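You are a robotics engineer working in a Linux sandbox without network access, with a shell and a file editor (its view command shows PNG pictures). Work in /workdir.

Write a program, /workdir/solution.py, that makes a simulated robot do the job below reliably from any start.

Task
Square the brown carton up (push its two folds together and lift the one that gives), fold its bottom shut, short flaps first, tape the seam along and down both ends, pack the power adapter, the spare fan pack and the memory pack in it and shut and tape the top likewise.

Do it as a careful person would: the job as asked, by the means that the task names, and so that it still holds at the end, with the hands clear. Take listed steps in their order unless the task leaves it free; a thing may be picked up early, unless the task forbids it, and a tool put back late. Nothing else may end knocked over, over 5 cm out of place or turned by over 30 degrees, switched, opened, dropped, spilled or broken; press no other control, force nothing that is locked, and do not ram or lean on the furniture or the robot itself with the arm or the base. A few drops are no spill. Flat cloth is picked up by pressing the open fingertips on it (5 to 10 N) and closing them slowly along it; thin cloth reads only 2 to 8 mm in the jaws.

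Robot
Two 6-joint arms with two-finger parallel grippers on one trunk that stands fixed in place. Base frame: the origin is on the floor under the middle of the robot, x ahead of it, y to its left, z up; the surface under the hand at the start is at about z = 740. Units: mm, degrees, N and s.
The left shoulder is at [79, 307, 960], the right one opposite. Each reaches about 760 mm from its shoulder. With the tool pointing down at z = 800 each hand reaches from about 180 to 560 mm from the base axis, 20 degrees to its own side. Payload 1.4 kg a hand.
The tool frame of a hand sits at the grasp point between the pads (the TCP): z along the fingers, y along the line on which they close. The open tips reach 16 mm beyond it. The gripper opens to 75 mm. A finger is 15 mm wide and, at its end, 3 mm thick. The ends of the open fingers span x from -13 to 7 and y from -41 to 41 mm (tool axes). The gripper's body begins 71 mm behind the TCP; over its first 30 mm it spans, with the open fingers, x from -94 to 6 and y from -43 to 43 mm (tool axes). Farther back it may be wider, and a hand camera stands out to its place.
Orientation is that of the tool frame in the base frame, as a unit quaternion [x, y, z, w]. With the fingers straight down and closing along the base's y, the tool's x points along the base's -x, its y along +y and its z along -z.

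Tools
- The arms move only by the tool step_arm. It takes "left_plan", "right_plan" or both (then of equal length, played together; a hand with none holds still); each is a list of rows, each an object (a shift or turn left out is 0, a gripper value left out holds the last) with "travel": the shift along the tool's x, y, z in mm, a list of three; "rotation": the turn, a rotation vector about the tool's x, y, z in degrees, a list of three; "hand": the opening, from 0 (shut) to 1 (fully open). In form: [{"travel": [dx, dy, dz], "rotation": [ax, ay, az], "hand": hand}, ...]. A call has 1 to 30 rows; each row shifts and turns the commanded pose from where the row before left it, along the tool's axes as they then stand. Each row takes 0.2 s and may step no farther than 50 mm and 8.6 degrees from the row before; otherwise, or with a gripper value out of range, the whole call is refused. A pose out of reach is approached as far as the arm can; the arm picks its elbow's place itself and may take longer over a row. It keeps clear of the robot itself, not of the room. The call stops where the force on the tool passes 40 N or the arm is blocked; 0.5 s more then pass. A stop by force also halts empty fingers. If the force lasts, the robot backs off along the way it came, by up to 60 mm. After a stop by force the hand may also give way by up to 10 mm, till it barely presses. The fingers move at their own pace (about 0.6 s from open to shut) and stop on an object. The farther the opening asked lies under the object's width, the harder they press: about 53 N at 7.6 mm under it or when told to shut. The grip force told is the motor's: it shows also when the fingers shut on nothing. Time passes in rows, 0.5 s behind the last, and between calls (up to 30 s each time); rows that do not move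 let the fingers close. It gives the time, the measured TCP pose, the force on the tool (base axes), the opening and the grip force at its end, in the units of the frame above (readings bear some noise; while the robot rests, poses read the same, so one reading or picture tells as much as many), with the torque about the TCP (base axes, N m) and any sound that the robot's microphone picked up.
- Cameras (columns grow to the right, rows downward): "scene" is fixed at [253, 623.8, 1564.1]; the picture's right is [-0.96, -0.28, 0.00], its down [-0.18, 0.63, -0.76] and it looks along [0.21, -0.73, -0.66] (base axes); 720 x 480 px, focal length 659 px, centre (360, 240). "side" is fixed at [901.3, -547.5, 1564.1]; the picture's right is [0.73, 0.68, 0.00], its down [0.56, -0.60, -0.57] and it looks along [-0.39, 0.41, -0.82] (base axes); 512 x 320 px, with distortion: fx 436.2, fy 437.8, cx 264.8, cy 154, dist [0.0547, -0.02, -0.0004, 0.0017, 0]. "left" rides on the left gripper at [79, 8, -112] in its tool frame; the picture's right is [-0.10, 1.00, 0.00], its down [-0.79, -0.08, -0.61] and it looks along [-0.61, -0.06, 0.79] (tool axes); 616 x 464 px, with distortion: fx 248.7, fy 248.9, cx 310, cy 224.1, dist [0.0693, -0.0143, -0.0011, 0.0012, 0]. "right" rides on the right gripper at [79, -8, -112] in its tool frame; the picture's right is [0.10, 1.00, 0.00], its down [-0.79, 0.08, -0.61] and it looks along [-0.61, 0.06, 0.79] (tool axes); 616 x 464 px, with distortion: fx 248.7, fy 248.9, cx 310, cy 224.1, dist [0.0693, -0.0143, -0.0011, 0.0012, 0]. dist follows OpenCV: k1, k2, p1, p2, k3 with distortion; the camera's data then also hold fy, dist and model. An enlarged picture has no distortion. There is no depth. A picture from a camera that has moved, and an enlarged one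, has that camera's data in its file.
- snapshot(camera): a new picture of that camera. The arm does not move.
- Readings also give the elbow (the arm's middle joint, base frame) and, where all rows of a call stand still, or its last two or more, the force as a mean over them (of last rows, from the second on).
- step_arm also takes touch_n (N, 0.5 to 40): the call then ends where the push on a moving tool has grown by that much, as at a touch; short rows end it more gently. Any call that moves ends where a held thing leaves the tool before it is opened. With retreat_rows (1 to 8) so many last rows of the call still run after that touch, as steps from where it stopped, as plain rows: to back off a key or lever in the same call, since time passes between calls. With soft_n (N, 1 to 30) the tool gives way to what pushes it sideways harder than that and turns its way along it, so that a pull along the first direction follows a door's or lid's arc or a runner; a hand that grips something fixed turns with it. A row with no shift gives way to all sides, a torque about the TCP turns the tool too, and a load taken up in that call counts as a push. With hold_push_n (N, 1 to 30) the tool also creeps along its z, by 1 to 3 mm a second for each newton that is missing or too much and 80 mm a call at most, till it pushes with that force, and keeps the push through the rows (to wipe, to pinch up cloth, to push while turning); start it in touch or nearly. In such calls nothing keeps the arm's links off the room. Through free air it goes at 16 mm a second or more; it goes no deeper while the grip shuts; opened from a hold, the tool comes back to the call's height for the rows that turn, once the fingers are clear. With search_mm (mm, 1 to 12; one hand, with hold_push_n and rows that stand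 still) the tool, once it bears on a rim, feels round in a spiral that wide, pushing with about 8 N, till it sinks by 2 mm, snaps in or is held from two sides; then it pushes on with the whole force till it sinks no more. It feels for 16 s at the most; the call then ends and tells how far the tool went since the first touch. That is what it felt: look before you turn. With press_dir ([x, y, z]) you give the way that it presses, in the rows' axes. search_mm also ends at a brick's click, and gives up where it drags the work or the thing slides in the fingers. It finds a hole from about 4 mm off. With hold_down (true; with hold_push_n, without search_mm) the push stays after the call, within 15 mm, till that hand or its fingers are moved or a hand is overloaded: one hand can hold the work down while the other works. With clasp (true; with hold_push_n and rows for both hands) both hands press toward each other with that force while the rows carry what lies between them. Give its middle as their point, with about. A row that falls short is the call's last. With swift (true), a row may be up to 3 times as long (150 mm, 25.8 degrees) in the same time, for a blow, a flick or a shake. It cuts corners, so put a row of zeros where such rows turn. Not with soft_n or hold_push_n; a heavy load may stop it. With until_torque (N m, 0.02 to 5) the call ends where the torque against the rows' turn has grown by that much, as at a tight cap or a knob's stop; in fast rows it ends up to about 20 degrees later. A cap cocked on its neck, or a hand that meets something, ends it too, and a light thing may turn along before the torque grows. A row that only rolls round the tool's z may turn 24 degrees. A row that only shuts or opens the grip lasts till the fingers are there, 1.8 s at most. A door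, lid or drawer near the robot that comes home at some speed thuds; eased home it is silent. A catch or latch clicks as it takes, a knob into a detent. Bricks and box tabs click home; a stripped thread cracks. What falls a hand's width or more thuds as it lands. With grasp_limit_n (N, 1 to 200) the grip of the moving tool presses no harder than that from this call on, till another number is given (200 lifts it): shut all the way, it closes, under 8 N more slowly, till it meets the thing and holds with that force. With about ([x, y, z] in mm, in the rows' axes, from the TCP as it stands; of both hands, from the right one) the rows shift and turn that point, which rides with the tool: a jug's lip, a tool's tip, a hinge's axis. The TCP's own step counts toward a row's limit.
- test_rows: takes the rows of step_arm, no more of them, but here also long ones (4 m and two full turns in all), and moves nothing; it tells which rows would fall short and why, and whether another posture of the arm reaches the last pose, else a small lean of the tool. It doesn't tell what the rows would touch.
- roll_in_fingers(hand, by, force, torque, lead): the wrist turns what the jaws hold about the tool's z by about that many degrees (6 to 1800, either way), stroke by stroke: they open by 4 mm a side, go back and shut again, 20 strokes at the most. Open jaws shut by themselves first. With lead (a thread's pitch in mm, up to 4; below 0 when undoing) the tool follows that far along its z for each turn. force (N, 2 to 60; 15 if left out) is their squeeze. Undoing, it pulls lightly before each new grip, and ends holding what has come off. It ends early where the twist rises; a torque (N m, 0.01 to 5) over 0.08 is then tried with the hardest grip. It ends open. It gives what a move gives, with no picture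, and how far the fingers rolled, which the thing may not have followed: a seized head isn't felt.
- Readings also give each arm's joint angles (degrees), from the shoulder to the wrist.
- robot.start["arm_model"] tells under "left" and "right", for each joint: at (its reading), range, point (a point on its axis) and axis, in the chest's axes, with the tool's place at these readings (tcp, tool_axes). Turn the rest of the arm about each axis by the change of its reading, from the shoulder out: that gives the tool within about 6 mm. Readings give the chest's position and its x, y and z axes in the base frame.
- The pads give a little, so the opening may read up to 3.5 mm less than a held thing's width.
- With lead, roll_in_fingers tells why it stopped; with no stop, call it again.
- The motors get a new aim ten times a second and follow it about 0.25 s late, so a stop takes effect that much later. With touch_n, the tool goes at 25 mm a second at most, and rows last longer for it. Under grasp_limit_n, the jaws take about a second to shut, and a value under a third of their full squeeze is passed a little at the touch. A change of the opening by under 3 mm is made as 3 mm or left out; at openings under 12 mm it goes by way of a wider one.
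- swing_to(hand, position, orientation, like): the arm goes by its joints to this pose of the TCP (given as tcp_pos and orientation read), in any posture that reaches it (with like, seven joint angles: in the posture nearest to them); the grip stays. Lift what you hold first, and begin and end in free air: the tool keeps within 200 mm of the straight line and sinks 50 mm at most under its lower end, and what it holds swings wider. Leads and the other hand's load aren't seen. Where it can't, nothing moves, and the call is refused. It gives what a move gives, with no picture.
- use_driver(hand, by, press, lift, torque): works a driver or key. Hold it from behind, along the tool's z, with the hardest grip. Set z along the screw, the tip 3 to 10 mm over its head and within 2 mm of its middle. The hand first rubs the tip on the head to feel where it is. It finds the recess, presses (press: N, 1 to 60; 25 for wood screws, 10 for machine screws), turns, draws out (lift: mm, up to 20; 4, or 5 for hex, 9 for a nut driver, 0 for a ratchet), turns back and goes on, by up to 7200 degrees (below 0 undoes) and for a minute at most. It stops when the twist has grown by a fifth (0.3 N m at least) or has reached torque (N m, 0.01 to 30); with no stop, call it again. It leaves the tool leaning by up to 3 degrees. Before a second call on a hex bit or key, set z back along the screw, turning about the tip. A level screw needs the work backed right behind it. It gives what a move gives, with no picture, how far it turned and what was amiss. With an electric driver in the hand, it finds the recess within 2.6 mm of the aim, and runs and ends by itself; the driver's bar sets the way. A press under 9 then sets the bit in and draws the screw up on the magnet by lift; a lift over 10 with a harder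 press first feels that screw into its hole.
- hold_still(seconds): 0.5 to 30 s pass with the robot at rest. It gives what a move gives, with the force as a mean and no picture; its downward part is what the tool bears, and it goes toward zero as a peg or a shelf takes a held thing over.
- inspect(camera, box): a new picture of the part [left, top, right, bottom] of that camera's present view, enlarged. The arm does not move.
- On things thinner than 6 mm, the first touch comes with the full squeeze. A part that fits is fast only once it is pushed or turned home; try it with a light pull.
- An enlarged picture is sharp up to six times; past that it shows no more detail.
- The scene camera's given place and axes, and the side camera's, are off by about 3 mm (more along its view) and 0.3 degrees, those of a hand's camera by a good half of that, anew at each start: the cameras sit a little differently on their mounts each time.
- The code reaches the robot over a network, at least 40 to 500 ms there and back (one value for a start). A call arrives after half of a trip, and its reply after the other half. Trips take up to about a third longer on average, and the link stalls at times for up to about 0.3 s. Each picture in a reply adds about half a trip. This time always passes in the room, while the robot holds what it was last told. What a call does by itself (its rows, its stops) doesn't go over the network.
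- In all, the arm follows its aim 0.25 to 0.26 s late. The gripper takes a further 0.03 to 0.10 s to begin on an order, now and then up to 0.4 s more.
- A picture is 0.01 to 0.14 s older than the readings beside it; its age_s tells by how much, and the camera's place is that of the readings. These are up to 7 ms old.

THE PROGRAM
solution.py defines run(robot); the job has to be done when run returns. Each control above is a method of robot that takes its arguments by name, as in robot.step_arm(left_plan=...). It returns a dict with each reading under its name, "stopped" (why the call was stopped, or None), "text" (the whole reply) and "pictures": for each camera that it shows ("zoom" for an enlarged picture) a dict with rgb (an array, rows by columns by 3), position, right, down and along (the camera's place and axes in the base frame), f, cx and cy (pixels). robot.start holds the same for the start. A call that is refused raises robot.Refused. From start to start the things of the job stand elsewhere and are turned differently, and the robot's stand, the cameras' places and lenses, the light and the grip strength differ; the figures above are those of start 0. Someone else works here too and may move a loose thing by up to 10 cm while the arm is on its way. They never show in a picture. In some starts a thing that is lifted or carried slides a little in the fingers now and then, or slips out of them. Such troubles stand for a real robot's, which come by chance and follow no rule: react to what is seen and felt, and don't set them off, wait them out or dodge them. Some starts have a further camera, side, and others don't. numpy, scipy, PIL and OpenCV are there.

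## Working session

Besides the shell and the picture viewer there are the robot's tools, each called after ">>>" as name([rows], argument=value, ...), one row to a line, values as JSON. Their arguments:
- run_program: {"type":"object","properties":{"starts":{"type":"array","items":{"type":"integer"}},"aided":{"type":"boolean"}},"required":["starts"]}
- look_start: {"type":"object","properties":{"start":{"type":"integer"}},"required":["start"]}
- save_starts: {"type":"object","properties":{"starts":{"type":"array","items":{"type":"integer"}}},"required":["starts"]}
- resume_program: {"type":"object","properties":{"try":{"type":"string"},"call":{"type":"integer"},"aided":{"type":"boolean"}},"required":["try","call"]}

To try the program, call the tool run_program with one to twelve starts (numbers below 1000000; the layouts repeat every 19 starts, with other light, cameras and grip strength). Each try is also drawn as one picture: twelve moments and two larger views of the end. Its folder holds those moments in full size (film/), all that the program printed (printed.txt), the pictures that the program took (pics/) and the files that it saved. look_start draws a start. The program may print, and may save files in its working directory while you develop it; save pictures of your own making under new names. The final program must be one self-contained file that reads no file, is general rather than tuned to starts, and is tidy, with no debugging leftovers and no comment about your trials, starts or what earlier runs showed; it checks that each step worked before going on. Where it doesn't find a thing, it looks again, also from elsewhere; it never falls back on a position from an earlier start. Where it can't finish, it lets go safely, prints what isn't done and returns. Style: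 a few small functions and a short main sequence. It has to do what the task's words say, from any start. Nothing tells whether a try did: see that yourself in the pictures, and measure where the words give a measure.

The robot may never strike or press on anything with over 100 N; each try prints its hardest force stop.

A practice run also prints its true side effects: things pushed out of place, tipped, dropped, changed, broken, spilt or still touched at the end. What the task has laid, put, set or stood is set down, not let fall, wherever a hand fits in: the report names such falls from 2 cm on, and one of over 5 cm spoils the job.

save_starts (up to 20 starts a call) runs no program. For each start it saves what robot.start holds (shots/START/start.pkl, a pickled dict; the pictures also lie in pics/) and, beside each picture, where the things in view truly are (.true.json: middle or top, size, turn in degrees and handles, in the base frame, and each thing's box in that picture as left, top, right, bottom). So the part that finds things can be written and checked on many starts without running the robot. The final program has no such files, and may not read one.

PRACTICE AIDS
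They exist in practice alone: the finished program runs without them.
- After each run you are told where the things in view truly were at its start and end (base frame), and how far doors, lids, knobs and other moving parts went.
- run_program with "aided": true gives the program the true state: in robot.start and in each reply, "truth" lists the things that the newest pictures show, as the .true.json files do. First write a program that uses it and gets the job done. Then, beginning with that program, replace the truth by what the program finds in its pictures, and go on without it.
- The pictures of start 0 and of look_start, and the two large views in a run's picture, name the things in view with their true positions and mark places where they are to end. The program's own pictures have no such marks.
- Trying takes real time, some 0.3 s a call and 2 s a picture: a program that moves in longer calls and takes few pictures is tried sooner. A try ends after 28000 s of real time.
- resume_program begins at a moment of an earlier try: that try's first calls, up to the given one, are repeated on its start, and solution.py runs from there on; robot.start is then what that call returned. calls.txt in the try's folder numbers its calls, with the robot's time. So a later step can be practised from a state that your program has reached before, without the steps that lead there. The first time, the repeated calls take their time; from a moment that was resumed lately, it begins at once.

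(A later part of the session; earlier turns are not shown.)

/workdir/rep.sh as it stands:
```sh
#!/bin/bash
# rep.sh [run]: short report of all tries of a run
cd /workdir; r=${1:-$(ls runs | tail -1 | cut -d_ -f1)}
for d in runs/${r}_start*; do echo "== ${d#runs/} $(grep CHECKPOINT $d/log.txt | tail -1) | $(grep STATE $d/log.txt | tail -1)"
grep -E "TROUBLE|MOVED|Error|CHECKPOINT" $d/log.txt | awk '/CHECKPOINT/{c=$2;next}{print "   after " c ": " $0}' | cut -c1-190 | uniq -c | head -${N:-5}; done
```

```bash
cd /workdir; cat src/f_square.py src/f_turn.py src/g_flaps.py
```

```text
# ---------------------------------------------------------------- squaring the carton and standing it up

def touch(arm, frame, R, point, force=(0, 0, 0)):
    """The aim with which the finger tips push with a force at a point. The tool's axes R, point and force are in a frame."""
    return arm.pushing(arm.eased(frame @ tip_at(point, R)), frame[:3, :3] @ force, (0, 0, 12))


def under(carton):
    """Level frame on the board under the middle of the wall on which the carton lies; y runs to the left along that wall."""
    skew = carton.values[0]
    x, y, _ = apply(carton.place, (75 * sin(skew), 75 * cos(skew), 0))
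    return flat_pose(x, y, TOP, heading(carton.place) - 90)


def expect_skews(carton, wall, *skews):
    guesses = [(wall @ pose((0, 0, 3.5), LYING) @ pose((-75 * sin(s), -75 * cos(s), 0)), np.r_[s, np.zeros(8)]) for s in skews]
    carton.expect(np.r_[8, 12, 3, 0.4, 0.4, 4, 8, np.full(8, 2.0)], *guesses)


def at_left_fold(arm, wall, opened, force=0.0, off=0.0, lift=0.0):
    """The left finger at its fold. With its tip on the board, it first leans so as to meet the fold at the height of the crease."""
    lean = np.interp(opened, (35, 80), (33, 43))
    return touch(arm, wall, aim((0.22, -sin(lean), -cos(lean)), -X), (-5, 112.5 + off, 1.5 + lift), (0, -0.75 * force, -min(3 + 0.35 * force, 9)))


def at_right_fold(arm, wall, lean, opened, force=0.0, off=0.0, lift=0.0):
    """The right finger's flank at its fold, when the wall below that fold has risen by this angle.

    Near square the finger leans over the fold and presses down too, so that the carton does not slide when the left one leaves."""
    lean, depth = np.interp(opened, (50, 85), (lean, -35)), np.interp(opened, (2, 45), (8.5, 15))
    slope, down = max(opened, 90 - lean, 90), np.interp(opened, (2, 5, 70, 90, 105, 130), (2, 0, 0, 7, 7, 4)) * (force > 0)
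    point = np.array([-5, -110 - 150 * cos(opened), 3.5 + 150 * sin(opened) + lift])
    point += depth * np.array([0, cos(slope), -sin(slope)]) - (4 + off) * np.array([0, sin(slope), cos(slope)])
    return touch(arm, wall, aim((0.15, sin(lean), -cos(lean)), -X), point, (0, force, -down))


def push_folds(cell, lean, force):
    """The left finger stands at the left fold; the right one pushes the right fold toward it and lifts it as it gives.

    As the creases spring back, it goes on well past square."""
    left, right, carton = cell.left, cell.right, cell.carton
    start = np.clip(90 - carton.values[0], 2, 90)
    approach(carton, 0, lambda: {left: at_left_fold(left, under(carton), start, 0, 20, 70),
                                 right: at_right_fold(right, under(carton), lean, start, 0, 20, 70)})
    wall = under(carton)
    expect_skews(carton, wall, 0, 15, 30, 55, 88)

    def push(*stages, off=0, lift=0):
        cell.move({left: [at_left_fold(left, wall, *stage, off, lift) for stage in stages],
                   right: [at_right_fold(right, wall, lean, *stage, off, lift) for stage in stages]}, step=8, turn=4)
    push((start, 0), off=14)
    if start < 20:
        push((start, 4), (start, 9), *[(max(a, start), force) for a in (5, 12, 24)], (35, 0.7 * force), (45, 0.4 * force))
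        if np.linalg.norm(left.tip - right.tip) > 360:
            push((20, 6), (2, 5), (2, 0))
            push((2, 0), off=15, lift=60)
            return
    push(*[(a, 3) for a in np.linspace(max(start, 55), 94, 5)])
    left.move(at_left_fold(left, wall, 94, 0, 8, 8), at_left_fold(left, wall, 94, 0, 150, 130), step=20)
    right.move(*[at_right_fold(right, wall, lean, a, 2.5) for a in np.linspace(100, 138, 6)], step=8)
    right.stay(15)
    right.move(*[at_right_fold(right, wall, lean, a) for a in np.linspace(138, 80, 8)], step=8)
    right.move(at_right_fold(right, wall, lean, 80, 0, 20, 60))


def station(cell):
    """Where the carton is to stand while it is shut and taped: on the board and within easy reach of both hands."""
    x, y, _ = cell.board.place[:3, 3]
    ahead, aside = max(x - 470, 0), np.clip(-290 - y, 0, 45)
    return flat_pose(400 + ahead - 0.4 * aside, -130 + 0.55 * ahead - aside, TOP + cell.carton.depth, 133)


def flap_grip(arm, carton, goal):
    """The easiest hold on the upper flap of the lying carton, the hand's place before that flap, and its place once it has bent it up."""
    def grip(slant, bend):
        hold, hinge = tip_at((0, -76.7, 88), aim(-cos(slant) * Z - sin(slant) * X, X - Z)), pose((0, -76.7, 45.5))
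        bent = carton.place @ hinge @ pose(R=rot(X, bend)) @ inv(hinge) @ hold
        return hold, pose(carton.place[:3, :3] @ (45, 0, 72) - 10 * Z) @ bent, bent

    def ease(grip):
        hold, before, bent = grip
        way = [before, bent, between(raised(bent, 80), raised(goal @ hold, 50), 0.5), goal @ hold]
        return min(joint_margin(arm.joints(np.array(way))).min(), 12) - 0.3 * angle(-bent[2, 2], 1) - 0.1 * abs(angle(-hold[0, 2], -hold[2, 2]) - 52)
    return max((grip(slant, bend) for slant in range(20, 71, 8) for bend in (20, 27, 35, 45)), key=ease)


def stand_up(cell):
    """Lift the carton by its upper flap and stand it at the station with that flap's end upward."""
    arm, carton, goal = cell.left, cell.carton, station(cell)
    approach(carton, 60, lambda: {arm: flap_grip(arm, carton, goal)[1]})
    hold, before, bent = flap_grip(arm, carton, goal)
    arm.move(raised(bent, -15), step=12)
    arm.move(bent, width=0, step=4, grasp_limit_n=40)
    arm.stay(4)
    if not 1.5 < arm.width < 7:
        arm.stay(4, 60)
        arm.move(before, step=15)
        raise Trouble('the flap is not gripped')
    arm.carry(carton, hold)
    hanging = bent @ inv(hold)
    hanging[2, 3] = goal[2, 3] + 74
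    arm.move(*[between(hanging, raised(goal, 60), t) @ hold for t in np.linspace(0, 1, 5)], step=12, turn=4)
    check_hold(arm)
    set_down(arm, goal)


def set_down(arm, place):
    """Stand the carton level and without pressing on it, which would skew it."""
    carton, T = arm.held, place @ arm.hold
    arm.move(raised(T, 30), step=12, turn=4)
    arm.move(raised(T, 4), step=5)
    carton.fall(place)
    arm.carry(None)
    arm.stay(4, 40)
    arm.move(pose(place[:3, :3] @ (45, 0, 72)) @ T, step=15)


def look_over(cell):
    """Measure the carton anew, from the side that shows its skew if it lies."""
    return find(cell.left, cell.carton, *((340, (1, -0.4, -1), 0.7 * SURE) if cell.carton.lies else (380, (0.5, -0.6, -1))))


def set_up(cell):
    carton, pushes = cell.carton, iter(((3, 22), (0, 24), (3, 24), (6, 25), (-3, 26), (3, 27), (8, 27), (0, 27)))
    while carton.lies:
        push = next(pushes, None)
        if push is None:
            raise Trouble('the carton does not stay square and stand')
        if carton.values[0] < 3:
            stand_up(cell)
        else:
            push_folds(cell, *push)
            rest(cell.right)
        look_over(cell)


# ---------------------------------------------------------------- sliding and turning the carton between two finger tips

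FINGER_AXES = {'left': aim((-1, 0, -1), Y) @ rot(Z, 15), 'right': rot(X, -55) @ aim((sin(34), 0, -cos(34)), Y) @ rot(Z, 160)}


def footing(T):
    """Level frame on the board under a pose."""
    return flat_pose(*T[:2, 3], TOP, heading(T))


def finger_axes(arm, way):
    """The lean of a finger, round the line between both tips, that leaves its arm most room along a way."""
    R = rot(X, (0, 10, -10, 20, -20, 30, 40)) @ FINGER_AXES[arm.name]
    q = arm.joints(np.array([T @ tip_at(SIDE[arm.name] * gap * X, R) for T in way for gap in (114, 145)]))
    gaps = arm.clearance(q, 0, arm.cell.obstacles(but=[arm.cell.carton])).min(0)
    return R[(np.minimum(joint_margin(q).min(0), 12) + 2 * np.minimum(gaps, 20)).argmax()]


def clasp(cell, way, outcome):
    """Clasp the carton's ends between the corners of two finger tips, on which it can swing, and move it.

    way() gives the poses for the point midway between the tips; outcome() the carton's place and values to expect."""
    carton, axes = cell.carton, {arm: finger_axes(arm, way()) for arm in cell.arms.values()}

    def tips(*stages):
        return {arm: [touch(arm, T, R, SIDE[arm.name] * gap * X, (-SIDE[arm.name] * force, 0, force / 16)) for T, gap, force in stages]
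                for arm, R in axes.items()}
    approach(carton, 0, lambda: {arm: T for arm, (T,) in tips((raised(way()[0], 25), 148, 0)).items()})
    first, *_, last = poses = way()
    carton.expect(np.r_[10, 15, 0.7, 0.6, 0.6, 5, 2, np.full(8, 4.0)], outcome(), (carton.place, carton.values))
    cell.move(tips((first, 135, 0), (first, 114, 0), *[(T, 114, 8) for T in poses]), step=6)
    cell.move(tips((raised(last, 2), 114, 0), (raised(last, 10), 140, 0), (raised(last, 60), 148, 0)), step=8)
    rest(cell.right)


def recentre(cell):
    """Slide the carton back to the station if it has strayed."""
    carton, goal = cell.carton, footing(station(cell))
    stray = inv(goal) @ footing(carton.place)
    if np.linalg.norm(stray[:2, 3]) > 55 or abs(heading(stray)) > 8:
        clasp(cell, lambda: [raised(between(footing(carton.place), goal, t), 78 if carton.floored else 98) for t in np.linspace(0, 1, 4)],
              lambda: (station(cell), carton.values))
        look_over(cell)
        rest(cell.left)


def tip_over(cell):
    """Lift the carton near its front wall, so that it swings round, and lay it on its back wall."""
    carton, goal = cell.carton, footing(station(cell)) @ flat_pose(-5, -10, 0, -22)

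    def way():
        lift = [footing(carton.place) @ pose((0, y, height)) for y, height in ((55, 103), (55, 118), (48, 135), (35, 155), (20, 180))]
        return lift + [raised(goal, height) for height in (175, 131)]
    clasp(cell, way, lambda: (goal @ pose((0, -18, 78.5), rot(X, -90)), np.r_[-carton.values[0], carton.values[[5, 6, 8, 7, 1, 2, 4, 3]]]))


def turn_over(cell):
    carton = cell.carton
    for _ in range(5):
        look_over(cell)
        if carton.lies:
            stand_up(cell)
        elif carton.floored:
            return
        else:
            tip_over(cell)
    raise Trouble('the carton does not turn over')


# ---------------------------------------------------------------- shutting the flaps

def at(arm, R, point, force=(0, 0, 0)):
    """As touch, in the carton's frame."""
    carton = arm.cell.carton
    return touch(arm, carton.place, R, point + X * point[1] * sin(carton.values[0]), force)


def expect_flaps(carton, *choices):
    """After work on the upper flaps: their angles are near one of these sets, and the carton may have slid."""
    guesses = [(carton.place, np.r_[carton.values[0], flaps, carton.values[5:]]) for flaps in (*choices, carton.values[1:5])]
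    carton.expect(np.r_[6, 6, 0.7, 0.6, 0.6, 3, 3, np.full(4, 10.0), np.full(4, 2.0)], *guesses)


def doubt_flaps(carton):
    """After trouble, the upper flaps of the standing carton may be at any stage of their folding."""
    if not (carton.guesses or carton.lies):
        expect_flaps(carton, carton.values[1:5], (0, 0, 0, 0), (30, 0, 0, 0), (92, 0, 0, 0), (92, 42, 0, 0), (92, 85, 50, 0), (92, 85, 50, 50), (90, 90, 90, 90))


def wedge(arm, R, out, fold, along, slope=41, inset=22, lean=22):
    """The aim that holds a flap at an angle by a steep push on its edge, which does not shift the light carton.

    out is the way that the flap's wall faces; slope is that of the finger's flank, inset how far the tip lies past the edge."""
    hinge, spring = (111.75 * out + 41.5 * Z, 240) if out[0] else (76.7 * out + 45.5 * Z, 420)
    flank, lean = max(fold, slope), np.clip(90 - fold, 0, lean)
    point = hinge + 76 * (Z * cos(fold) - out * sin(fold)) + along * np.abs(np.cross(out, Z))
    point += inset * (out * sin(flank) - Z * cos(flank)) + 4 * (out * cos(flank) + Z * sin(flank))
    force = spring * np.clip(0.4 + fold / 25, 0, 1) / ((76 if fold < slope else 76 - inset) * max(sin(fold + lean), 0.3))
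    return at(arm, R, point, -force * (out * sin(lean) + Z * cos(lean)))


def fold_short(cell, out):
    arm, R = cell.right, aim(0.47 * out + (0, -0.05, -1), Y)
    approach(cell.carton, 0, lambda: {arm: at(arm, R, 130 * out + (0, 15, 165))})
    arm.move(at(arm, R, 132 * out + (0, 15, 105)), step=15)
    arm.move(*[wedge(arm, R, out, fold, 15) for fold in np.arange(0, 91, 7.5)], step=8)
    arm.move(wedge(arm, R, out, 70, 15), at(arm, R, 100 * out + (0, 15, 100)), at(arm, R, 105 * out + (0, 15, 160)), step=15)


def crease_left_flap(cell):
    """Push the left flap down into the carton and pinch it against its wall, so that it springs back no further than level."""
    arm, carton, R = cell.right, cell.carton, aim(-Z, Y)
    entry = 164 - 76 * sin(min(carton.values[1], 32))

    def jaws(x, z, force=0):
        return at(arm, R, (x, 22, z), (0, 0, -force))
    approach(carton, 75, lambda: {arm: jaws(entry, 160)})
    arm.move(jaws(entry, 100), step=15)
    arm.move(jaws(120, 88), jaws(102, 72, 2), jaws(98, 58, 3), jaws(96, 45, 4), jaws(96, 25, 4), step=8)
    if apply(inv(carton.place), arm.tip)[2] < 36:
        arm.move(jaws(96, 5, 4), step=8)
        for width in (45, 10):
            arm.move(*[jaws(116 - width / 2, 3, 4)] * 4, step=4, width=width, grasp_limit_n=30)
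        arm.move(*[jaws(96, 10)] * 3, step=8, width=75)
        expect_flaps(carton, (92, *carton.values[2:5]))
    arm.move(jaws(96, 50), jaws(100, 155), step=12)


def fold_long(cell, out):
    """The left finger folds a long flap down and stays on it. Returns the poses by which it leaves."""
    arm, R = cell.left, aim(0.45 * out + (-0.8, 0, -0.42), -Z)
    folds = [wedge(arm, R, out, fold, 55, 58, 20, 16) for fold in np.arange(0, 91, 7.5)]
    arm.go(at(arm, R, 97 * out + (65, 0, 165)), 0)
    arm.move(at(arm, R, 99 * out + (55, 0, 125)), step=15)
    arm.move(*folds, step=8)
    return folds[8], at(arm, R, 50 * out + (55, 0, 115)), at(arm, R, 40 * out + (100, 0, 155))


def fold_long_flaps(cell):
    """While the left finger folds each long flap, the right one holds down the flap that was folded before it."""
    left, right, carton, R = cell.left, cell.right, cell.carton, aim((0, -0.3, -1), Y)
    look_over(cell)
    approach(carton, 0, lambda: {right: at(right, R, (-95, -22, 160))})
    right.move(at(right, R, (-95, -22, 110)), step=15)
    right.move(*[wedge(right, R, -X, fold, -22, 0, 18) for fold in (40, 60, 80, 95)], step=8)
    leaving = fold_long(cell, Y)
    expect_flaps(carton, (90, 85, 50, 50), (90, 85, 50, carton.values[4]))
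    right.move(at(right, R, (-60, -22, 70)), at(right, R, (-60, 25, 70)), wedge(right, R, Y, 90, -60, 0, 24), step=10)
    left.move(*leaving, step=10)
    left.move(*fold_long(cell, -Y), step=10)
    right.move(at(right, R, (-60, 38, 75)), at(right, R, (-60, 50, 150)), step=10)


def shut_flaps(cell):
    """Fold the short flaps, then the long ones over them. These stay ajar till they are taped.

    A short flap jams in a skewed carton, but squares it as it springs back."""
    carton = cell.carton
    rest(cell.left)
    for turn in range(12):
        skew, left, right, *long = carton.values[:5]
        if min(long) > 38:
            return
        recentre(cell)
        if left < 15 or left < 60 and abs(skew) > 3.5 + turn:
            fold_short(cell, X)
            expect_flaps(carton, (30, right, *long))
        elif left < 80:
            crease_left_flap(cell)
        elif right < 28:
            fold_short(cell, -X)
            expect_flaps(carton, (left, 42, *long))
        else:
            fold_long_flaps(cell)
        if not glance(carton, cell.scene, cell.right):
            find(cell.right, carton, 380, (0.3, 0.8, -1))
    raise Trouble('the flaps do not stay folded')
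```

```bash
cd /workdir; cat src/z_dbg.py; cat dev/x2.py; ls runs | tail -20
```

```text
# ================================================================ DEBUG (not in the final program)
import sys, builtins, glob, pickle, traceback, time
from PIL import Image
np.set_printoptions(precision=1, suppress=True, linewidth=220)
_log = open('log.txt', 'w')
def log(*a):
    builtins.print(*a, file=_log, flush=True)
def print(*a):
    builtins.print(*a); log('PRINT', *a)
NAMES = {'fan pack': 'spare fan pack', 'power adapter': 'power adapter', 'memory pack': 'memory pack', 'tape gun': 'red tape gun', 'board': 'grey work board'}
class Counted:
    def __init__(self, robot, n=0):
        self._r, self.n, self.start, self.Refused = robot, n, robot.start, robot.Refused
    def __getattr__(self, k):
        f = getattr(self._r, k)
        def call(**a):
            self.n += 1
            r = f(**a)
            x = [l for l in r['text'].split('\n') if l and not l.startswith(('time', 'left_', 'right_', 'chest', 'left j', 'right j', 'taken', 'stops so', 'truth', 'picture', 'scene', 'left:', 'right:'))]
            if x and k == 'step_arm': log('      [%d]' % self.n, ' / '.join(x)[:200])
            return r
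        return call
def ints(v): return ','.join('?' if x != x else str(int(round(x))) for x in v)
def truth(cell):
    return {t['name'].replace('brown carton ', ''): t for t in cell.last.get('truth') or []}
def carton_truth(cell):
    T = truth(cell)
    if 'brown carton' not in T: return None
    Zs = [unit(T[k]['axis']) for k in ('left wall', 'right wall', 'back wall') if k in T]
    Xs = [s * unit(T[k]['axis']) for k, s in (('back bottom flap', -1), ('front bottom flap', 1), ('back top flap', 1), ('front top flap', -1)) if k in T]
    ws = [T[k]['now'] for k in ('left wall', 'right wall') if k in T] + [180 - T[k]['now'] for k in ('back wall',) if k in T]
    if not Zs or not Xs: return None
    R = aim(Zs[0], Xs[0]); w = np.mean(ws)
    C = pose(np.array(T['brown carton']['centre']) - 76.7 * R[:, 1] * sin(w) - 75 * R[:, 0] * cos(w), R)
    fl = [T.get(f'{a} {b} flap', {}).get('now', np.nan) for b in ('bottom', 'top') for a in ('left', 'right', 'front', 'back')]
    if R[2, 2] < -0.5:
        return C @ pose(R=rot(X, 180)), np.array([w - 90] + [fl[k] for k in (4, 5, 7, 6, 0, 1, 3, 2)])
    return C, np.array([90 - w] + fl)
def against_truth(thing):
    cell = thing.cell
    if thing.place is None: return 'unknown'
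    if thing is cell.carton:
        t = carton_truth(cell)
        if t is None: return f'at {thing.place[:3, 3]} {thing.values.round()}'
        return f'err {ints(nudge_between(t[0], thing.place)[[0, 1, 2, 5]])} T {ints(t[1][:5])} E {ints(thing.values[:5])}'
    t = truth(cell).get(NAMES[thing.name])
    if t is None: return f'at {thing.place[:3, 3]} y{heading(thing.place):.0f}'
    return f"err {ints(thing.place[:3, 3] - t['centre'])} {(heading(thing.place) - t['yaw'] + 45) % 90 - 45:.1f}"
_pics = [0]
def overlay(v, things, text=''):
    im = (v.rgb * (0.6 + 0.4 * v.inside[..., None])).astype(np.uint8).copy()
    for t in things:
        if t.place is None: continue
        parts = [apply(inv(v.place) @ t.place, p) for p in t.parts()]
        e, s, n = outline(v, parts, 5)
        for p in outline_pixels(v, parts, e, s): cv2.circle(im, (int(round(p[0])), int(round(p[1]))), 1, (255, 0, 255), -1)
    cv2.putText(im, text, (5, im.shape[0] - 8), 0, 0.7, (255, 255, 0), 2)
    return im
def state_of(cell):
    items = {i.name: i for i in [cell.left, cell.right, cell.scene, cell.board, cell.carton, cell.gun] + cell.packs}
    plain = lambda o: {k: v for k, v in o.__dict__.items() if k not in ('cell', 'colours', 'held', 'shape', 'yaws', 'robot', 'arms', 'left', 'right', 'scene', 'board', 'carton', 'gun', 'packs', 'belief')}
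    d = dict(items={k: plain(v) for k, v in items.items()}, cell=plain(cell), cov=cell.belief.covariance, spans={k.name: v for k, v in cell.belief.spans.items()},
             held={a.name: a.held and a.held.name for a in cell.arms.values()}, n=cell.robot.n)
    d['cell']['last'] = {k: v for k, v in cell.last.items() if k != 'pictures'}
    return d
def restore(cell, d):
    items = {i.name: i for i in [cell.left, cell.right, cell.scene, cell.board, cell.carton, cell.gun] + cell.packs}
    for k, v in d['items'].items(): items[k].__dict__.update(v)
    cell.__dict__.update(d['cell']); cell.belief.covariance = d['cov']; cell.belief.spans = {items[k]: v for k, v in d['spans'].items()}
    for k, v in d['held'].items(): cell.arms[k].held = v and items[v]
    cell.robot.n = d['n']; cell.packs = [p for p in cell.packs if p.name in d['items']]
def checkpoint(cell, name):
    pickle.dump(state_of(cell), open(f'cp_{name}.pkl', 'wb')); log('CHECKPOINT', name, cell.robot.n, 't', cell.last['time'])
def begin(robot):
    cell = Cell(Counted(robot)); cell.stage = None
    if robot.start['time'] > 0:
        for f in sorted(glob.glob('/workdir/runs/*/cp_*.pkl'), reverse=True):
            d = pickle.load(open(f, 'rb')); l = d['cell']['last']
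            if abs(l['time'] - robot.start['time']) < 3 and all(np.allclose(l[k], robot.start[k], atol=1.5) for k in ('left_tcp_pos', 'right_tcp_pos')):
                restore(cell, d); cell.stage = f.split('cp_')[1][:-4]; log('RESUMED', f); break
        else: raise SystemExit('no checkpoint')
    return cell
def steps(cell, *pairs):
    names = [n for n, _ in pairs]
    try:
        for n, f in pairs[names.index(cell.stage) + 1 if cell.stage else 0:]:
            VERBOSE[0] = n != 'surveyed'; f(cell); checkpoint(cell, n)
    except Exception: log(''.join(l for l in traceback.format_exc().splitlines(True) if l.strip(' ~^\n')))
_see, _update, _prepared = Cell.see, Belief.update, Cell.prepared
def prepared(self, eye, picture):
    v = _prepared(self, eye, picture); v.picture = picture
    return v
def update(self, view, thing, fit):
    view.fit = fit; _update(self, view, thing, fit)
def see(self, view, thing, *a, **k):
    view.fit = None; before = pickle.dumps(dict(state=state_of(self), picture=view.picture, thing=thing.name, eye=view.eye.name, args=a, options=k))
    ok = _see(self, view, thing, *a, **k); _pics[0] += 1
    log(f'see{_pics[0]} {view.eye.name} {thing.name}', f'{view.fit.share:.2f}/{view.fit.count} d{ok:.1f} {against_truth(thing)}' if ok < 1e9 else 'NO')
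    Image.fromarray(overlay(view, [thing], f'{_pics[0]} {thing.name} {ok:.1f}')).save(f's{_pics[0]:03d}.jpg', quality=88)
    if ok > 1e9 or KEEP: open(f's{_pics[0]:03d}.pkl', 'wb').write(before)
    return ok
KEEP = True
Cell.see, Belief.update, Cell.prepared = see, update, prepared
def shot(cell, camera='scene', point=None, half=250):
    r = cell.robot.snapshot(camera=camera); p = r['pictures'][camera]
    if point is not None:
        v = View(cell.scene, p); u, w = v.project(np.array(point, float)); H, W = p['rgb'].shape[:2]
        a = min(half * p['f'] / np.linalg.norm(np.array(point) - p['position']), W / 2); b = a * H / W
        u, w = np.clip(u, a, W - a), np.clip(w, b, H - b)
        p = cell.robot.inspect(camera=camera, box=[int(u - a), int(w - b), int(u + a), int(w + b)])['pictures']['zoom']
    _pics[0] += 1; Image.fromarray(p['rgb']).save(f's{_pics[0]:03d}.jpg', quality=88); log(f'   shot{_pics[0]}')
VERBOSE = [False]
_play = Cell.play
def play(self, paths, widths, **options):
    try:
        return _play(self, paths, widths, **options)
    finally:
        watch(self, sys._getframe(1).f_code.co_name)
        if VERBOSE[0] and sys._getframe(1).f_code.co_name != 'go':
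            t = carton_truth(self); C = t[0] if t else self.carton.place
            o = ''
            for a in paths:
                p = apply(inv(C) @ a.place @ inv(a.hold), ROLLER) if a.held is self.gun else apply(inv(C), a.tip)
                o += f' {a.name[0]} {ints(p)} F{ints(C[:3, :3].T @ a.force)}' + (f' w{a.width:.0f}' if a.width > 1 else '')
            log(f'[{self.robot.n}]' + o, '|', '' if t is None else f'{ints(C[:3, 3])} y{heading(C):.0f} t{np.degrees(np.arccos(min(1, np.abs(C[2, :3]).max()))):.0f} ' + ints(t[1][:5]))
Cell.play = play
_was = {}
def watch(cell, how):
    for name, t in truth(cell).items():
        if name in NAMES.values() or name == 'brown carton':
            p, held = np.array(t['centre']), any(a.held and NAMES.get(a.held.name, 'brown carton') == name for a in cell.arms.values())
            if name in _was and not held and not _was[name][1] and np.linalg.norm(p - _was[name][0]) > 20 and (name != 'brown carton' or how == 'go' == _was[name][2] ):
                log('MOVED', name, ints(_was[name][0]), '->', ints(p), 'in', how, 'call', _was[name][3], cell.robot.n)
            _was[name] = p, held, how, cell.robot.n
    for a in cell.arms.values():
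        if a.held: _was.pop(NAMES.get(a.held.name, 'brown carton'), None)
_check_hold = check_hold
def check_hold(arm):
    h = arm.hold; _check_hold(arm); d = h @ inv(arm.hold); log('HOLD', arm.held.name, ints(d[:3, 3]), ints(rotvec(d[:3, :3])))
_Trouble_init = Trouble.__init__
def _ti(self, *a):
    _Trouble_init(self, *a); log('TROUBLE', a[0][:110], '<', ' '.join(f.name for f in traceback.extract_stack()[::-1][1:9] if f.name not in ('play', 'move', 'attempt', 'run', '<lambda>'))[:90])
Trouble.__init__ = _ti

def doing(cell, step, *a):
    if not attempt(cell, step, *a): raise RuntimeError('gave up')
    log('STATE', against_truth(cell.carton))
LABELS = 'surveyed room standing shut taped turned pack1 pack2 packed shut2 taped2'.split()
def run(robot):
    steps(begin(robot), *[(n, lambda c, s=s: doing(c, *s[1:])) for n, s in zip(LABELS, STEPS)], ('home', lambda c: doing(c, return_gun)), ('end', withdraw))
072_start3
072_start5
072_start7
072_start8
072_start9
073_start3
074_start2
074_start3
074_start8
074_start9
075_start2
076_start2
077_start10
077_start11
077_start13
077_start14
077_start16
077_start5
078_start13
079_start13
```

```bash
cd /workdir; ls runs/077_start10 | grep -v '^s[0-9]' ; ./rep.sh 077; tail -40 runs/077_start10/log.txt | cut -c1-200
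```

```text
calls.txt
cp_room.pkl
cp_shut.pkl
cp_standing.pkl
cp_surveyed.pkl
film
film.png
log.txt
pics
printed.txt
solution.py
== 077_start10 CHECKPOINT shut 202 t 384.6 | STATE err 2,-2,-2,-1 T 0,93,87,52,49 E 0,90,85,52,50
      2    after shut: TROUBLE a move was stopped: out of reach < roll lay_tape tape
      1    after shut: TROUBLE the tape gun slipped out of the right hand < lose_hold roll lay_tape tape
      4    after shut: TROUBLE the tape gun is not found < find take_gun tape doing steps
      1    after shut:     if not attempt(cell, step, *a): raise RuntimeError('gave up')
      1    after shut: RuntimeError: gave up
== 077_start11 CHECKPOINT turned 276 t 625.3 | STATE err 1,-1,0,0 T -1,0,0,1,-1 E 0,-1,2,1,-1
      5    after turned: TROUBLE the power adapter is not found < find pack_in doing steps <module>
      1    after turned:     if not attempt(cell, step, *a): raise RuntimeError('gave up')
      1    after turned: RuntimeError: gave up
== 077_start13 CHECKPOINT shut 149 t 296.4 | STATE err 2,1,-1,0 T 0,95,88,52,50 E -1,90,85,52,49
      1    after shut: TROUBLE the tape gun slipped out of the right hand < lose_hold go approach hold_long_flaps tape
      4    after shut: TROUBLE the tape gun is not found < find take_gun tape doing steps
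      1    after shut:     if not attempt(cell, step, *a): raise RuntimeError('gave up')
      1    after shut: RuntimeError: gave up
== 077_start14 CHECKPOINT end 488 t 1192.5 | STATE err 2,-4,-1,-1 T 0,?,?,90,90 E -1,90,90,84,84
== 077_start16 CHECKPOINT turned 292 t 634.9 | STATE err 1,-3,0,0 T -1,0,0,1,-1 E 0,-1,1,1,0
      2    after turned: TROUBLE the power adapter is not found < find pack_in doing steps <module>
      1    after turned: TROUBLE the power adapter is not found < find approach take stow pack_in doing
      2    after turned: TROUBLE the power adapter is not found < find pack_in doing steps <module>
      1    after turned:     if not attempt(cell, step, *a): raise RuntimeError('gave up')
      1    after turned: RuntimeError: gave up
== 077_start5 CHECKPOINT end 478 t 1102.7 | STATE err 2,-2,0,0 T 0,97,90,90,90 E 0,90,90,86,90
      1    after turned: MOVED power adapter 438,-180,822 -> 434,-191,770 in stay call 292 293
      1    after pack1: MOVED spare fan pack 495,-157,803 -> 495,-157,768 in stay call 312 313
      1    after pack2: MOVED memory pack 500,-167,819 -> 501,-165,791 in stay call 333 334
see152 right tape gun NO
see153 scene tape gun NO
TROUBLE the tape gun is not found < find take_gun tape doing steps
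PRINT Trouble: the tape gun is not found.
[511] l 457,-282,188 F-1,1,-1 w42 | 407,-128,869 y134 t0 0,93,90,90,90
[512] r 155,-35,237 F0,2,-2 | 407,-128,869 y134 t0 0,93,90,90,90
see154 left carton 0.94/121 d2.5 err 1,-6,-1,0 T 0,93,90,90,90 E 1,90,90,91,86
see155 right carton 0.92/140 d2.6 err 1,-2,-1,0 T 0,93,90,90,90 E 1,90,90,92,88
TAPE right 36,25,51,36,40,38
see156 left carton 0.92/107 d2.4 err 1,-6,-1,0 T 0,93,90,90,90 E 1,90,90,91,88
TAPE left 54,43,37,5,2,3
see157 left carton 0.92/97 d3.4 err 1,-7,-1,0 T 0,93,90,90,90 E 0,90,90,91,88
TAPE left 71,60,53,6,4,5
see158 left carton 0.93/98 d2.0 err 3,-5,-1,0 T 0,93,90,90,90 E 1,90,90,91,88
TAPE left 63,52,47,8,5,7
see159 right tape gun NO
see160 right tape gun NO
see161 scene tape gun NO
see162 right tape gun NO
see163 right tape gun NO
see164 scene tape gun NO
see165 right tape gun NO
see166 right tape gun NO
see167 scene tape gun NO
see168 right tape gun NO
see169 right tape gun NO
see170 scene tape gun NO
TROUBLE the tape gun is not found < find take_gun tape doing steps
PRINT Trouble: the tape gun is not found.
[551] l 455,-282,187 F-1,1,-1 w42 | 407,-128,869 y134 t0 0,93,90,90,90
[552] r 156,-33,237 F-1,1,-2 | 407,-128,869 y134 t0 0,93,90,90,90
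Traceback (most recent call last):
  File "solution.py", line 1826, in steps
    VERBOSE[0] = n != 'surveyed'; f(cell); checkpoint(cell, n)
  File "solution.py", line 1889, in <lambda>
    steps(begin(robot), *[(n, lambda c, s=s: doing(c, *s[1:])) for n, s in zip(LABELS, STEPS)], ('home', lambda c: doing(c, return_gun)), ('end', withdraw))
  File "solution.py", line 1885, in doing
    if not attempt(cell, step, *a): raise RuntimeError('gave up')
RuntimeError: gave up
```

View /workdir/runs/077_start10/film.png

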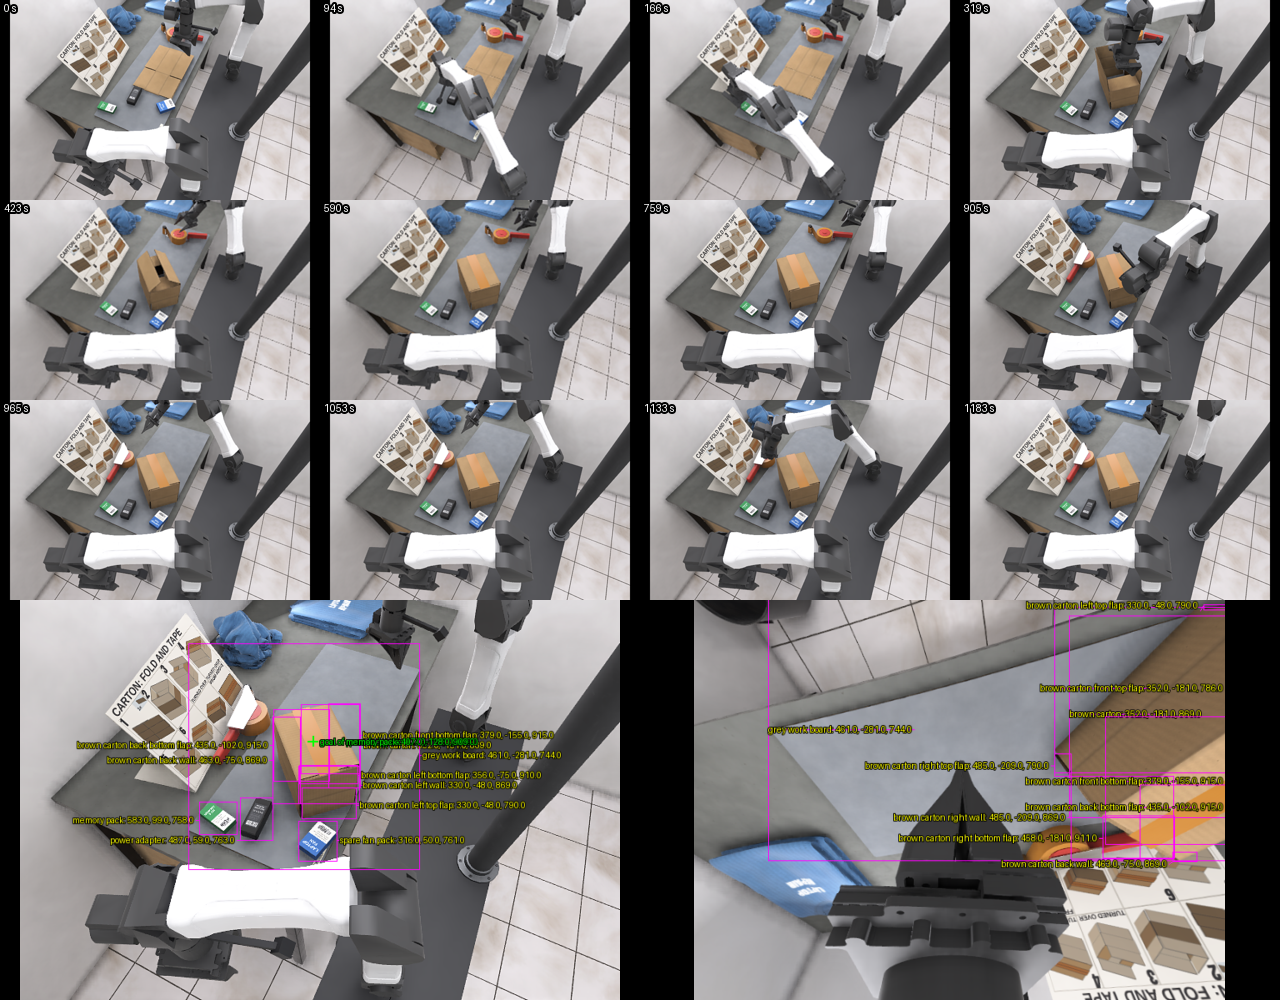

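```bash
cd /workdir; awk '/CHECKPOINT shut/{f=1} f' runs/077_start10/log.txt | head -75 | cut -c1-170
```

```text
CHECKPOINT shut 202 t 384.6
see71 right tape gun 0.85/199 d0.9 err -1,-3,0 -0.3
see72 scene tape gun 0.85/60 d5.5 err 0,-1,0 -0.4
see73 right tape gun 0.77/127 d1.5 err 0,-2,0 -0.3
[209] r -362,339,-67 F1,0,0 w55 | 400,-120,869 y134 t0 0,?,?,?,?
[210] r -361,338,-104 F0,0,1 w55 | 400,-120,869 y134 t0 0,?,?,?,?
[211] r -362,337,-104 F-1,0,2 w22 | 399,-120,869 y134 t0 0,?,?,?,?
[212] r -509,206,-76 F1,-1,-5 w22 | 399,-120,869 y134 t0 0,?,?,?,?
[213] r -468,198,-70 F2,-1,-4 w22 | 
[214] r -470,199,-84 F1,0,-4 w22 | 
[215] r -357,359,-103 F-2,-2,0 w22 | 
[216] r -357,358,-103 F0,0,0 w55 | 
[217] r -350,357,-53 F2,0,-2 w55 | 
see74 right tape gun 0.84/182 d1.0 err 0,-1,0 -0.1
see75 scene tape gun 0.81/54 d5.7 err 0,-1,0 -0.6
see76 right tape gun 0.99/193 d0.7 err -1,-2,0 -0.3
[224] r -355,354,-65 F0,0,0 w55 | 
[225] r -353,357,-104 F2,0,0 w55 | 399,-120,869 y134 t0 0,?,?,?,?
[226] r -357,355,-104 F0,0,1 w22 | 
[227] r -469,196,-75 F1,0,-5 w22 | 
[228] r -470,197,-30 F0,0,-5 w22 | 
see77 scene carton 0.98/58 d4.2 err 3,-3,-2,-1 T 0,93,87,52,49 E 0,90,85,52,50
see78 left carton 0.90/130 d2.4 err 2,-3,-2,0 T 0,93,87,52,49 E 0,90,85,52,50
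see79 right carton NO
see80 right tape gun 0.95/138 d5.3 err 3,-2,-1 14.3
HOLD tape gun -1,-1,-2 1,-1,0
[236] l 67,0,71 F2,-1,6 w72 | 401,-120,869 y134 t0 0,93,88,64,63
[237] l 65,-2,59 F1,0,7 w42 | 399,-121,869 y134 t0 0,93,89,81,80
[238] l 64,-2,49 F7,0,16 w41 | 399,-121,869 y134 t0 0,93,90,90,90
[239] r -157,-4,-18 F-3,-2,-3 w22 | 400,-122,869 y134 t0 0,93,90,90,90
[240] r -142,-2,-17 F-2,-1,-4 w22 | 400,-122,869 y134 t0 0,93,90,90,90
[241] r -123,2,-16 F-5,1,-3 w22 | 400,-122,869 y134 t0 0,93,90,90,90
      [242] heard: rip
[242] r -122,4,12 F-5,-1,-6 w22 | 400,-122,869 y134 t0 0,93,90,90,90
      [243] heard: rip
[243] r -122,3,37 F-4,-1,-7 w22 | 400,-122,869 y134 t0 0,93,90,90,90
[244] r -129,-4,53 F0,-1,-4 w22 | 400,-122,869 y134 t0 0,93,90,90,90
[245] r -128,-4,71 F-2,0,-4 w22 | 401,-123,869 y134 t0 0,93,90,90,90
[246] r -108,-1,72 F-2,-1,-3 w22 | 401,-123,869 y134 t0 0,93,90,90,90
      [247] heard: rip
[247] r -97,8,56 F-1,0,2 w22 | 401,-123,869 y134 t0 0,93,90,90,90
      [248] heard: rip
[248] r -73,2,54 F-2,1,6 w22 | 401,-124,869 y134 t0 0,93,90,90,90
      [249] heard: rip, rip
[249] r -51,1,54 F0,1,4 w22 | 401,-124,869 y134 t0 0,93,90,90,90
[250] l 99,-21,83 F1,1,-1 w42 | 402,-124,869 y134 t0 0,93,90,90,90
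[251] l 74,-87,95 F2,3,0 | 402,-124,869 y134 t0 0,93,90,90,90
[252] l 51,-59,54 F0,0,5 | 402,-124,869 y134 t0 0,93,90,90,90
[253] l 36,-58,52 F-1,1,10 | 402,-124,869 y134 t0 0,93,90,90,90
      [254] heard: rip
[254] r -15,-1,54 F-1,-1,4 w22 | 402,-124,869 y134 t0 0,93,90,90,90
      [255] heard: rip
[255] r 14,0,54 F-1,-1,4 w22 | 402,-124,869 y134 t0 0,93,90,90,90
      [256] heard: rip, rip
[256] r 43,0,54 F-1,1,5 w22 | 402,-124,869 y134 t0 0,93,90,90,90
      [257] heard: rip
[257] r 72,-2,54 F-2,-2,5 w22 | 401,-124,869 y134 t0 0,93,90,90,90
      [258] heard: rip, rip
[258] r 102,-3,54 F-1,1,2 w22 | 401,-124,869 y134 t0 0,93,90,90,90
[259] r 128,0,37 F-1,1,-5 w22 | 401,-124,869 y134 t0 0,93,90,90,90
[260] r 136,-2,44 F-1,0,-3 w22 | 401,-124,869 y134 t0 0,93,90,90,90
      [261] right hand out of reach, approached as far as the arm can: row 13 (row 13: the arm would meet the robot's body; short by 5.0 mm and 1.0 degrees)
TROUBLE a move was stopped: out of reach < roll lay_tape tape
[261] r 134,-2,34 F0,-1,-4 w22 | 401,-124,869 y134 t0 0,93,90,90,90
[262] r 85,25,67 F0,0,-6 w22 | 401,-124,869 y134 t0 0,93,90,90,90
      [263] heard: snap
[263] r 79,18,55 F-2,1,-2 w22 | 401,-124,869 y134 t0 0,93,90,90,90
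[264] r 74,18,54 F0,0,3 w22 | 401,-124,869 y134 t0 0,93,90,90,90
[265] r 52,18,53 F1,0,3 w22 | 402,-124,869 y134 t0 0,93,90,90,90
      [266] heard: rip
[266] r 49,-9,54 F0,1,6 w22 | 402,-124,869 y134 t0 0,93,90,90,90
      [267] heard: rip
[267] r 157,-18,7 F2,-2,-4 w22 | 402,-124,869 y134 t0 0,93,90,90,90
[268] l 66,-107,90 F2,2,-1 | 402,-124,869 y134 t0 0,93,90,90,90
      [270] heard: snap
```

```bash
cd /workdir; awk '/CHECKPOINT shut/{f=1} f' runs/077_start10/log.txt | sed -n 76,200p | cut -c1-130 | grep -v "heard: rip"
```

```text
[270] r 170,-7,133 F-2,1,-7 w22 | 402,-124,869 y134 t0 0,93,90,90,90
[273] r -472,218,-42 F0,0,-2 w22 | 
[274] r -472,218,-58 F1,1,-4 w22 | 
[275] r -350,375,-88 F2,0,-1 w22 | 
[276] r -350,373,-88 F1,0,-1 w52 | 
[277] r -347,372,-30 F-2,1,-1 w52 | 
see81 right carton 0.95/150 d2.5 err 1,1,-1,0 T 0,93,90,90,90 E 0,90,90,85,88
TAPE right 28,29,57,29,32,33
see82 left carton 0.89/111 d2.8 err 1,-6,-1,0 T 0,93,90,90,90 E 0,90,90,85,88
TAPE left 55,44,38,4,1,0
see83 left carton 1.00/98 d2.8 err 0,-7,-1,0 T 0,93,90,90,90 E 0,90,90,85,88
TAPE left 72,61,52,6,4,1
see84 left carton 0.83/111 d2.0 err 2,-5,-1,0 T 0,93,90,90,90 E 0,90,90,85,88
TAPE left 62,52,48,6,2,3
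see85 right tape gun 0.83/143 d1.4 err -1,-3,0 0.2
see86 scene tape gun 0.82/60 d5.7 err 1,-2,0 0.0
see87 right tape gun 0.91/172 d0.8 err 0,-2,0 0.2
[295] r -341,385,-45 F0,0,0 w55 | 
[296] r -342,384,-82 F0,0,1 w55 | 
[297] r -340,384,-82 F0,0,1 w22 | 
[298] r -461,231,-48 F1,0,-4 w22 | 
[299] r -462,232,-3 F1,0,-6 w22 | 
see88 scene carton 0.98/59 d4.2 err 3,-3,-2,-1 T 0,93,90,90,90 E 0,90,90,85,88
see89 left carton 0.88/121 d2.5 err 2,-3,-1,0 T 0,93,90,90,90 E 0,90,90,86,88
see90 right carton NO
see91 right tape gun 0.66/87 d5.4 err -10,-14,2 -11.4
HOLD tape gun 12,0,-6 -1,5,-2
[307] l 83,-3,53 F1,0,0 w72 | 402,-124,869 y134 t0 0,93,90,90,90
[308] l 81,1,50 F2,-1,10 w42 | 403,-123,869 y134 t0 0,93,90,90,90
[309] l 80,1,49 F7,-1,15 w42 | 403,-123,869 y134 t0 0,93,90,90,90
[310] r -160,6,5 F-1,-1,-4 w22 | 403,-124,869 y134 t0 0,93,90,90,90
[311] r -149,4,5 F-1,0,-3 w22 | 403,-124,869 y134 t0 0,93,90,90,90
[312] r -122,4,4 F-3,0,-5 w22 | 403,-124,869 y134 t0 0,93,90,90,90
[313] r -119,6,37 F-5,-1,-6 w22 | 403,-124,869 y134 t0 0,93,90,90,90
[314] r -31,20,69 F0,1,-5 w22 | 403,-125,869 y134 t0 0,93,90,90,90
[315] r -129,-4,76 F1,0,-5 w22 | 403,-125,869 y134 t0 0,93,90,90,90
[316] r -132,-2,91 F0,-1,-4 w22 | 404,-125,869 y134 t0 0,93,90,90,90
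[317] r -114,-1,91 F0,-1,-2 w22 | 404,-125,869 y134 t0 0,93,90,90,90
[318] r -93,20,62 F-1,0,0 w22 | 404,-126,869 y134 t0 0,93,90,90,90
[319] r -71,13,60 F-2,0,5 w22 | 404,-126,869 y134 t0 0,93,90,90,90
[320] r -49,11,59 F-2,0,4 w22 | 404,-126,869 y134 t0 0,93,90,90,90
[321] l 93,-17,91 F2,1,-1 w42 | 405,-126,869 y134 t0 0,93,90,90,90
[322] l 75,-89,94 F3,2,-2 | 405,-126,869 y134 t0 0,93,90,90,90
[323] l 50,-60,54 F-1,0,4 | 405,-126,869 y134 t0 0,93,90,90,90
[324] l 37,-60,51 F0,0,10 | 405,-126,869 y134 t0 0,93,90,90,90
[325] r -17,9,59 F-1,1,3 w22 | 405,-126,869 y134 t0 0,93,90,90,90
[326] r 10,8,59 F-1,-1,4 w22 | 405,-126,869 y134 t0 0,93,90,90,90
[327] r 39,4,58 F-1,1,1 w22 | 405,-126,869 y134 t0 0,93,90,90,90
[328] r 70,0,58 F-1,0,0 w22 | 405,-126,869 y134 t0 0,93,90,90,90
[329] r 106,-8,57 F-2,1,0 w22 | 405,-126,869 y134 t0 0,93,90,90,90
[330] r 129,-9,52 F0,0,-4 w22 | 405,-126,869 y134 t0 0,93,90,90,90
[331] r 129,2,64 F-1,0,-4 w22 | 405,-126,869 y134 t0 0,93,90,90,90
      [332] right hand out of reach, approached as far as the arm can: row 10 (row 10: the arm would meet the robot's body; short 
TROUBLE a move was stopped: out of reach < roll lay_tape tape
[332] r 126,0,55 F0,0,-4 w22 | 405,-126,869 y134 t0 0,93,90,90,90
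      [333] heard: snap
[333] r 79,35,79 F1,0,-4 w22 | 405,-126,869 y134 t0 0,93,90,90,90
[334] r 77,25,62 F1,1,-3 w22 | 405,-126,869 y134 t0 0,93,90,90,90
[335] r 71,31,54 F0,0,1 w22 | 405,-126,869 y134 t0 0,93,90,90,90
[336] r 45,33,55 F0,0,1 w22 | 405,-126,869 y134 t0 0,93,90,90,90
[337] r 30,17,56 F-2,1,3 w22 | 405,-126,869 y134 t0 0,93,90,90,90
[338] r 106,-12,55 F-3,2,3 w22 | 405,-126,869 y134 t0 0,93,90,90,90
[339] l 64,-109,94 F-1,0,-1 | 405,-126,869 y134 t0 0,93,90,90,90
      [341] heard: snap
[341] r 165,1,136 F-1,1,-6 w22 | 405,-126,869 y134 t0 0,93,90,90,90
[345] r -469,244,-23 F2,0,-3 w22 | 
[346] r -471,244,-41 F1,1,-4 w22 | 
[347] r -341,411,-81 F1,1,-1 w22 | 
[348] r -343,407,-78 F0,0,0 w52 | 
[349] r -340,407,-19 F-1,0,0 w52 | 
see92 right carton 0.94/148 d2.5 err 0,1,-1,0 T 0,93,90,90,90 E 0,90,90,84,90
TAPE right 27,31,60,27,29,29
see93 left carton 0.88/113 d2.6 err 1,-7,-1,-1 T 0,93,90,90,90 E 0,90,90,85,90
TAPE left 52,42,36,4,1,2
see94 left carton 0.97/101 d2.5 err 1,-7,-1,-1 T 0,93,90,90,90 E 0,90,90,85,90
TAPE left 69,58,49,3,2,1
see95 left carton 0.81/109 d2.0 err 3,-6,-1,0 T 0,93,90,90,90 E 0,90,90,85,90
TAPE left 61,52,46,7,1,3
see96 right tape gun 0.83/143 d1.4 err 0,-3,0 -0.6
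see97 scene tape gun 0.82/64 d5.8 err 1,-3,0 -0.7
see98 right tape gun 0.91/163 d0.9 err 0,-3,0 -0.5
[367] r -342,418,-33 F-1,0,0 w55 | 
[368] r -344,418,-71 F-1,0,1 w55 | 
[369] r -339,415,-73 F1,0,1 w22 | 
[370] r -463,259,-23 F-3,1,-3 w22 | 
[371] r -463,258,25 F0,0,-3 w22 | 
see99 scene carton 0.98/57 d4.2 err 3,-4,-1,-1 T 0,93,90,90,90 E 0,90,90,85,90
see100 left carton 0.85/120 d2.6 err 3,-4,-1,0 T 0,93,90,90,90 E 0,90,90,85,89
see101 right carton NO
see102 right tape gun NO
HOLD tape gun 0,0,0 0,0,0
[379] l 80,-4,56 F0,0,1 w72 | 405,-126,869 y134 t0 0,93,90,90,90
[380] l 79,-2,50 F2,1,7 w42 | 405,-126,869 y134 t0 0,93,90,90,90
[381] l 78,-2,49 F7,-1,16 w42 | 405,-126,869 y134 t0 0,93,90,90,90
[382] r -168,14,13 F-2,1,-4 w22 | 406,-126,869 y134 t0 0,93,90,90,90
[383] r -154,4,13 F-1,-1,-5 w22 | 406,-127,869 y134 t0 0,93,90,90,90
[384] r -121,6,11 F-5,0,-3 w22 | 406,-127,869 y134 t0 0,93,90,90,90
[385] r -112,8,42 F-2,2,-6 w22 | 406,-127,869 y134 t0 0,93,90,90,90
[386] r -109,10,68 F-3,2,-4 w22 | 406,-127,869 y134 t0 0,93,90,90,90
[387] r -135,3,82 F1,1,-6 w22 | 406,-127,869 y134 t0 0,93,90,90,90
[388] r -136,-1,97 F1,1,-5 w22 | 406,-128,869 y134 t0 0,93,90,90,90
[389] r -117,-2,96 F-2,-1,-2 w22 | 406,-128,869 y134 t0 0,93,90,90,90
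[390] r -117,19,69 F-1,2,-3 w22 | 407,-128,869 y134 t0 0,93,90,90,90
      [391] stopped in row 11 (right hand): the held thing left the tool; the commanded pose is now the measured one
TROUBLE the tape gun slipped out of the right hand < lose_hold roll lay_tape tape
[391] r -55,0,242 F-1,-1,0 | 407,-128,869 y134 t0 0,93,90,90,90
PRINT Trouble: the tape gun slipped out of the right hand.
[392] l 93,-1,125 F1,0,-1 w42 | 407,-128,869 y134 t0 0,93,90,90,90
[393] r -51,22,312 F0,0,-2 | 407,-128,869 y134 t0 0,93,90,90,90
see103 left carton 0.85/125 d2.5 err 1,-7,-1,-1 T 0,93,90,90,90 E 0,90,90,90,90
see104 right carton 0.90/112 d3.5 err 1,-2,-1,0 T 0,93,90,90,90 E 0,90,90,90,89
TAPE right 34,24,53,37,39,37
```

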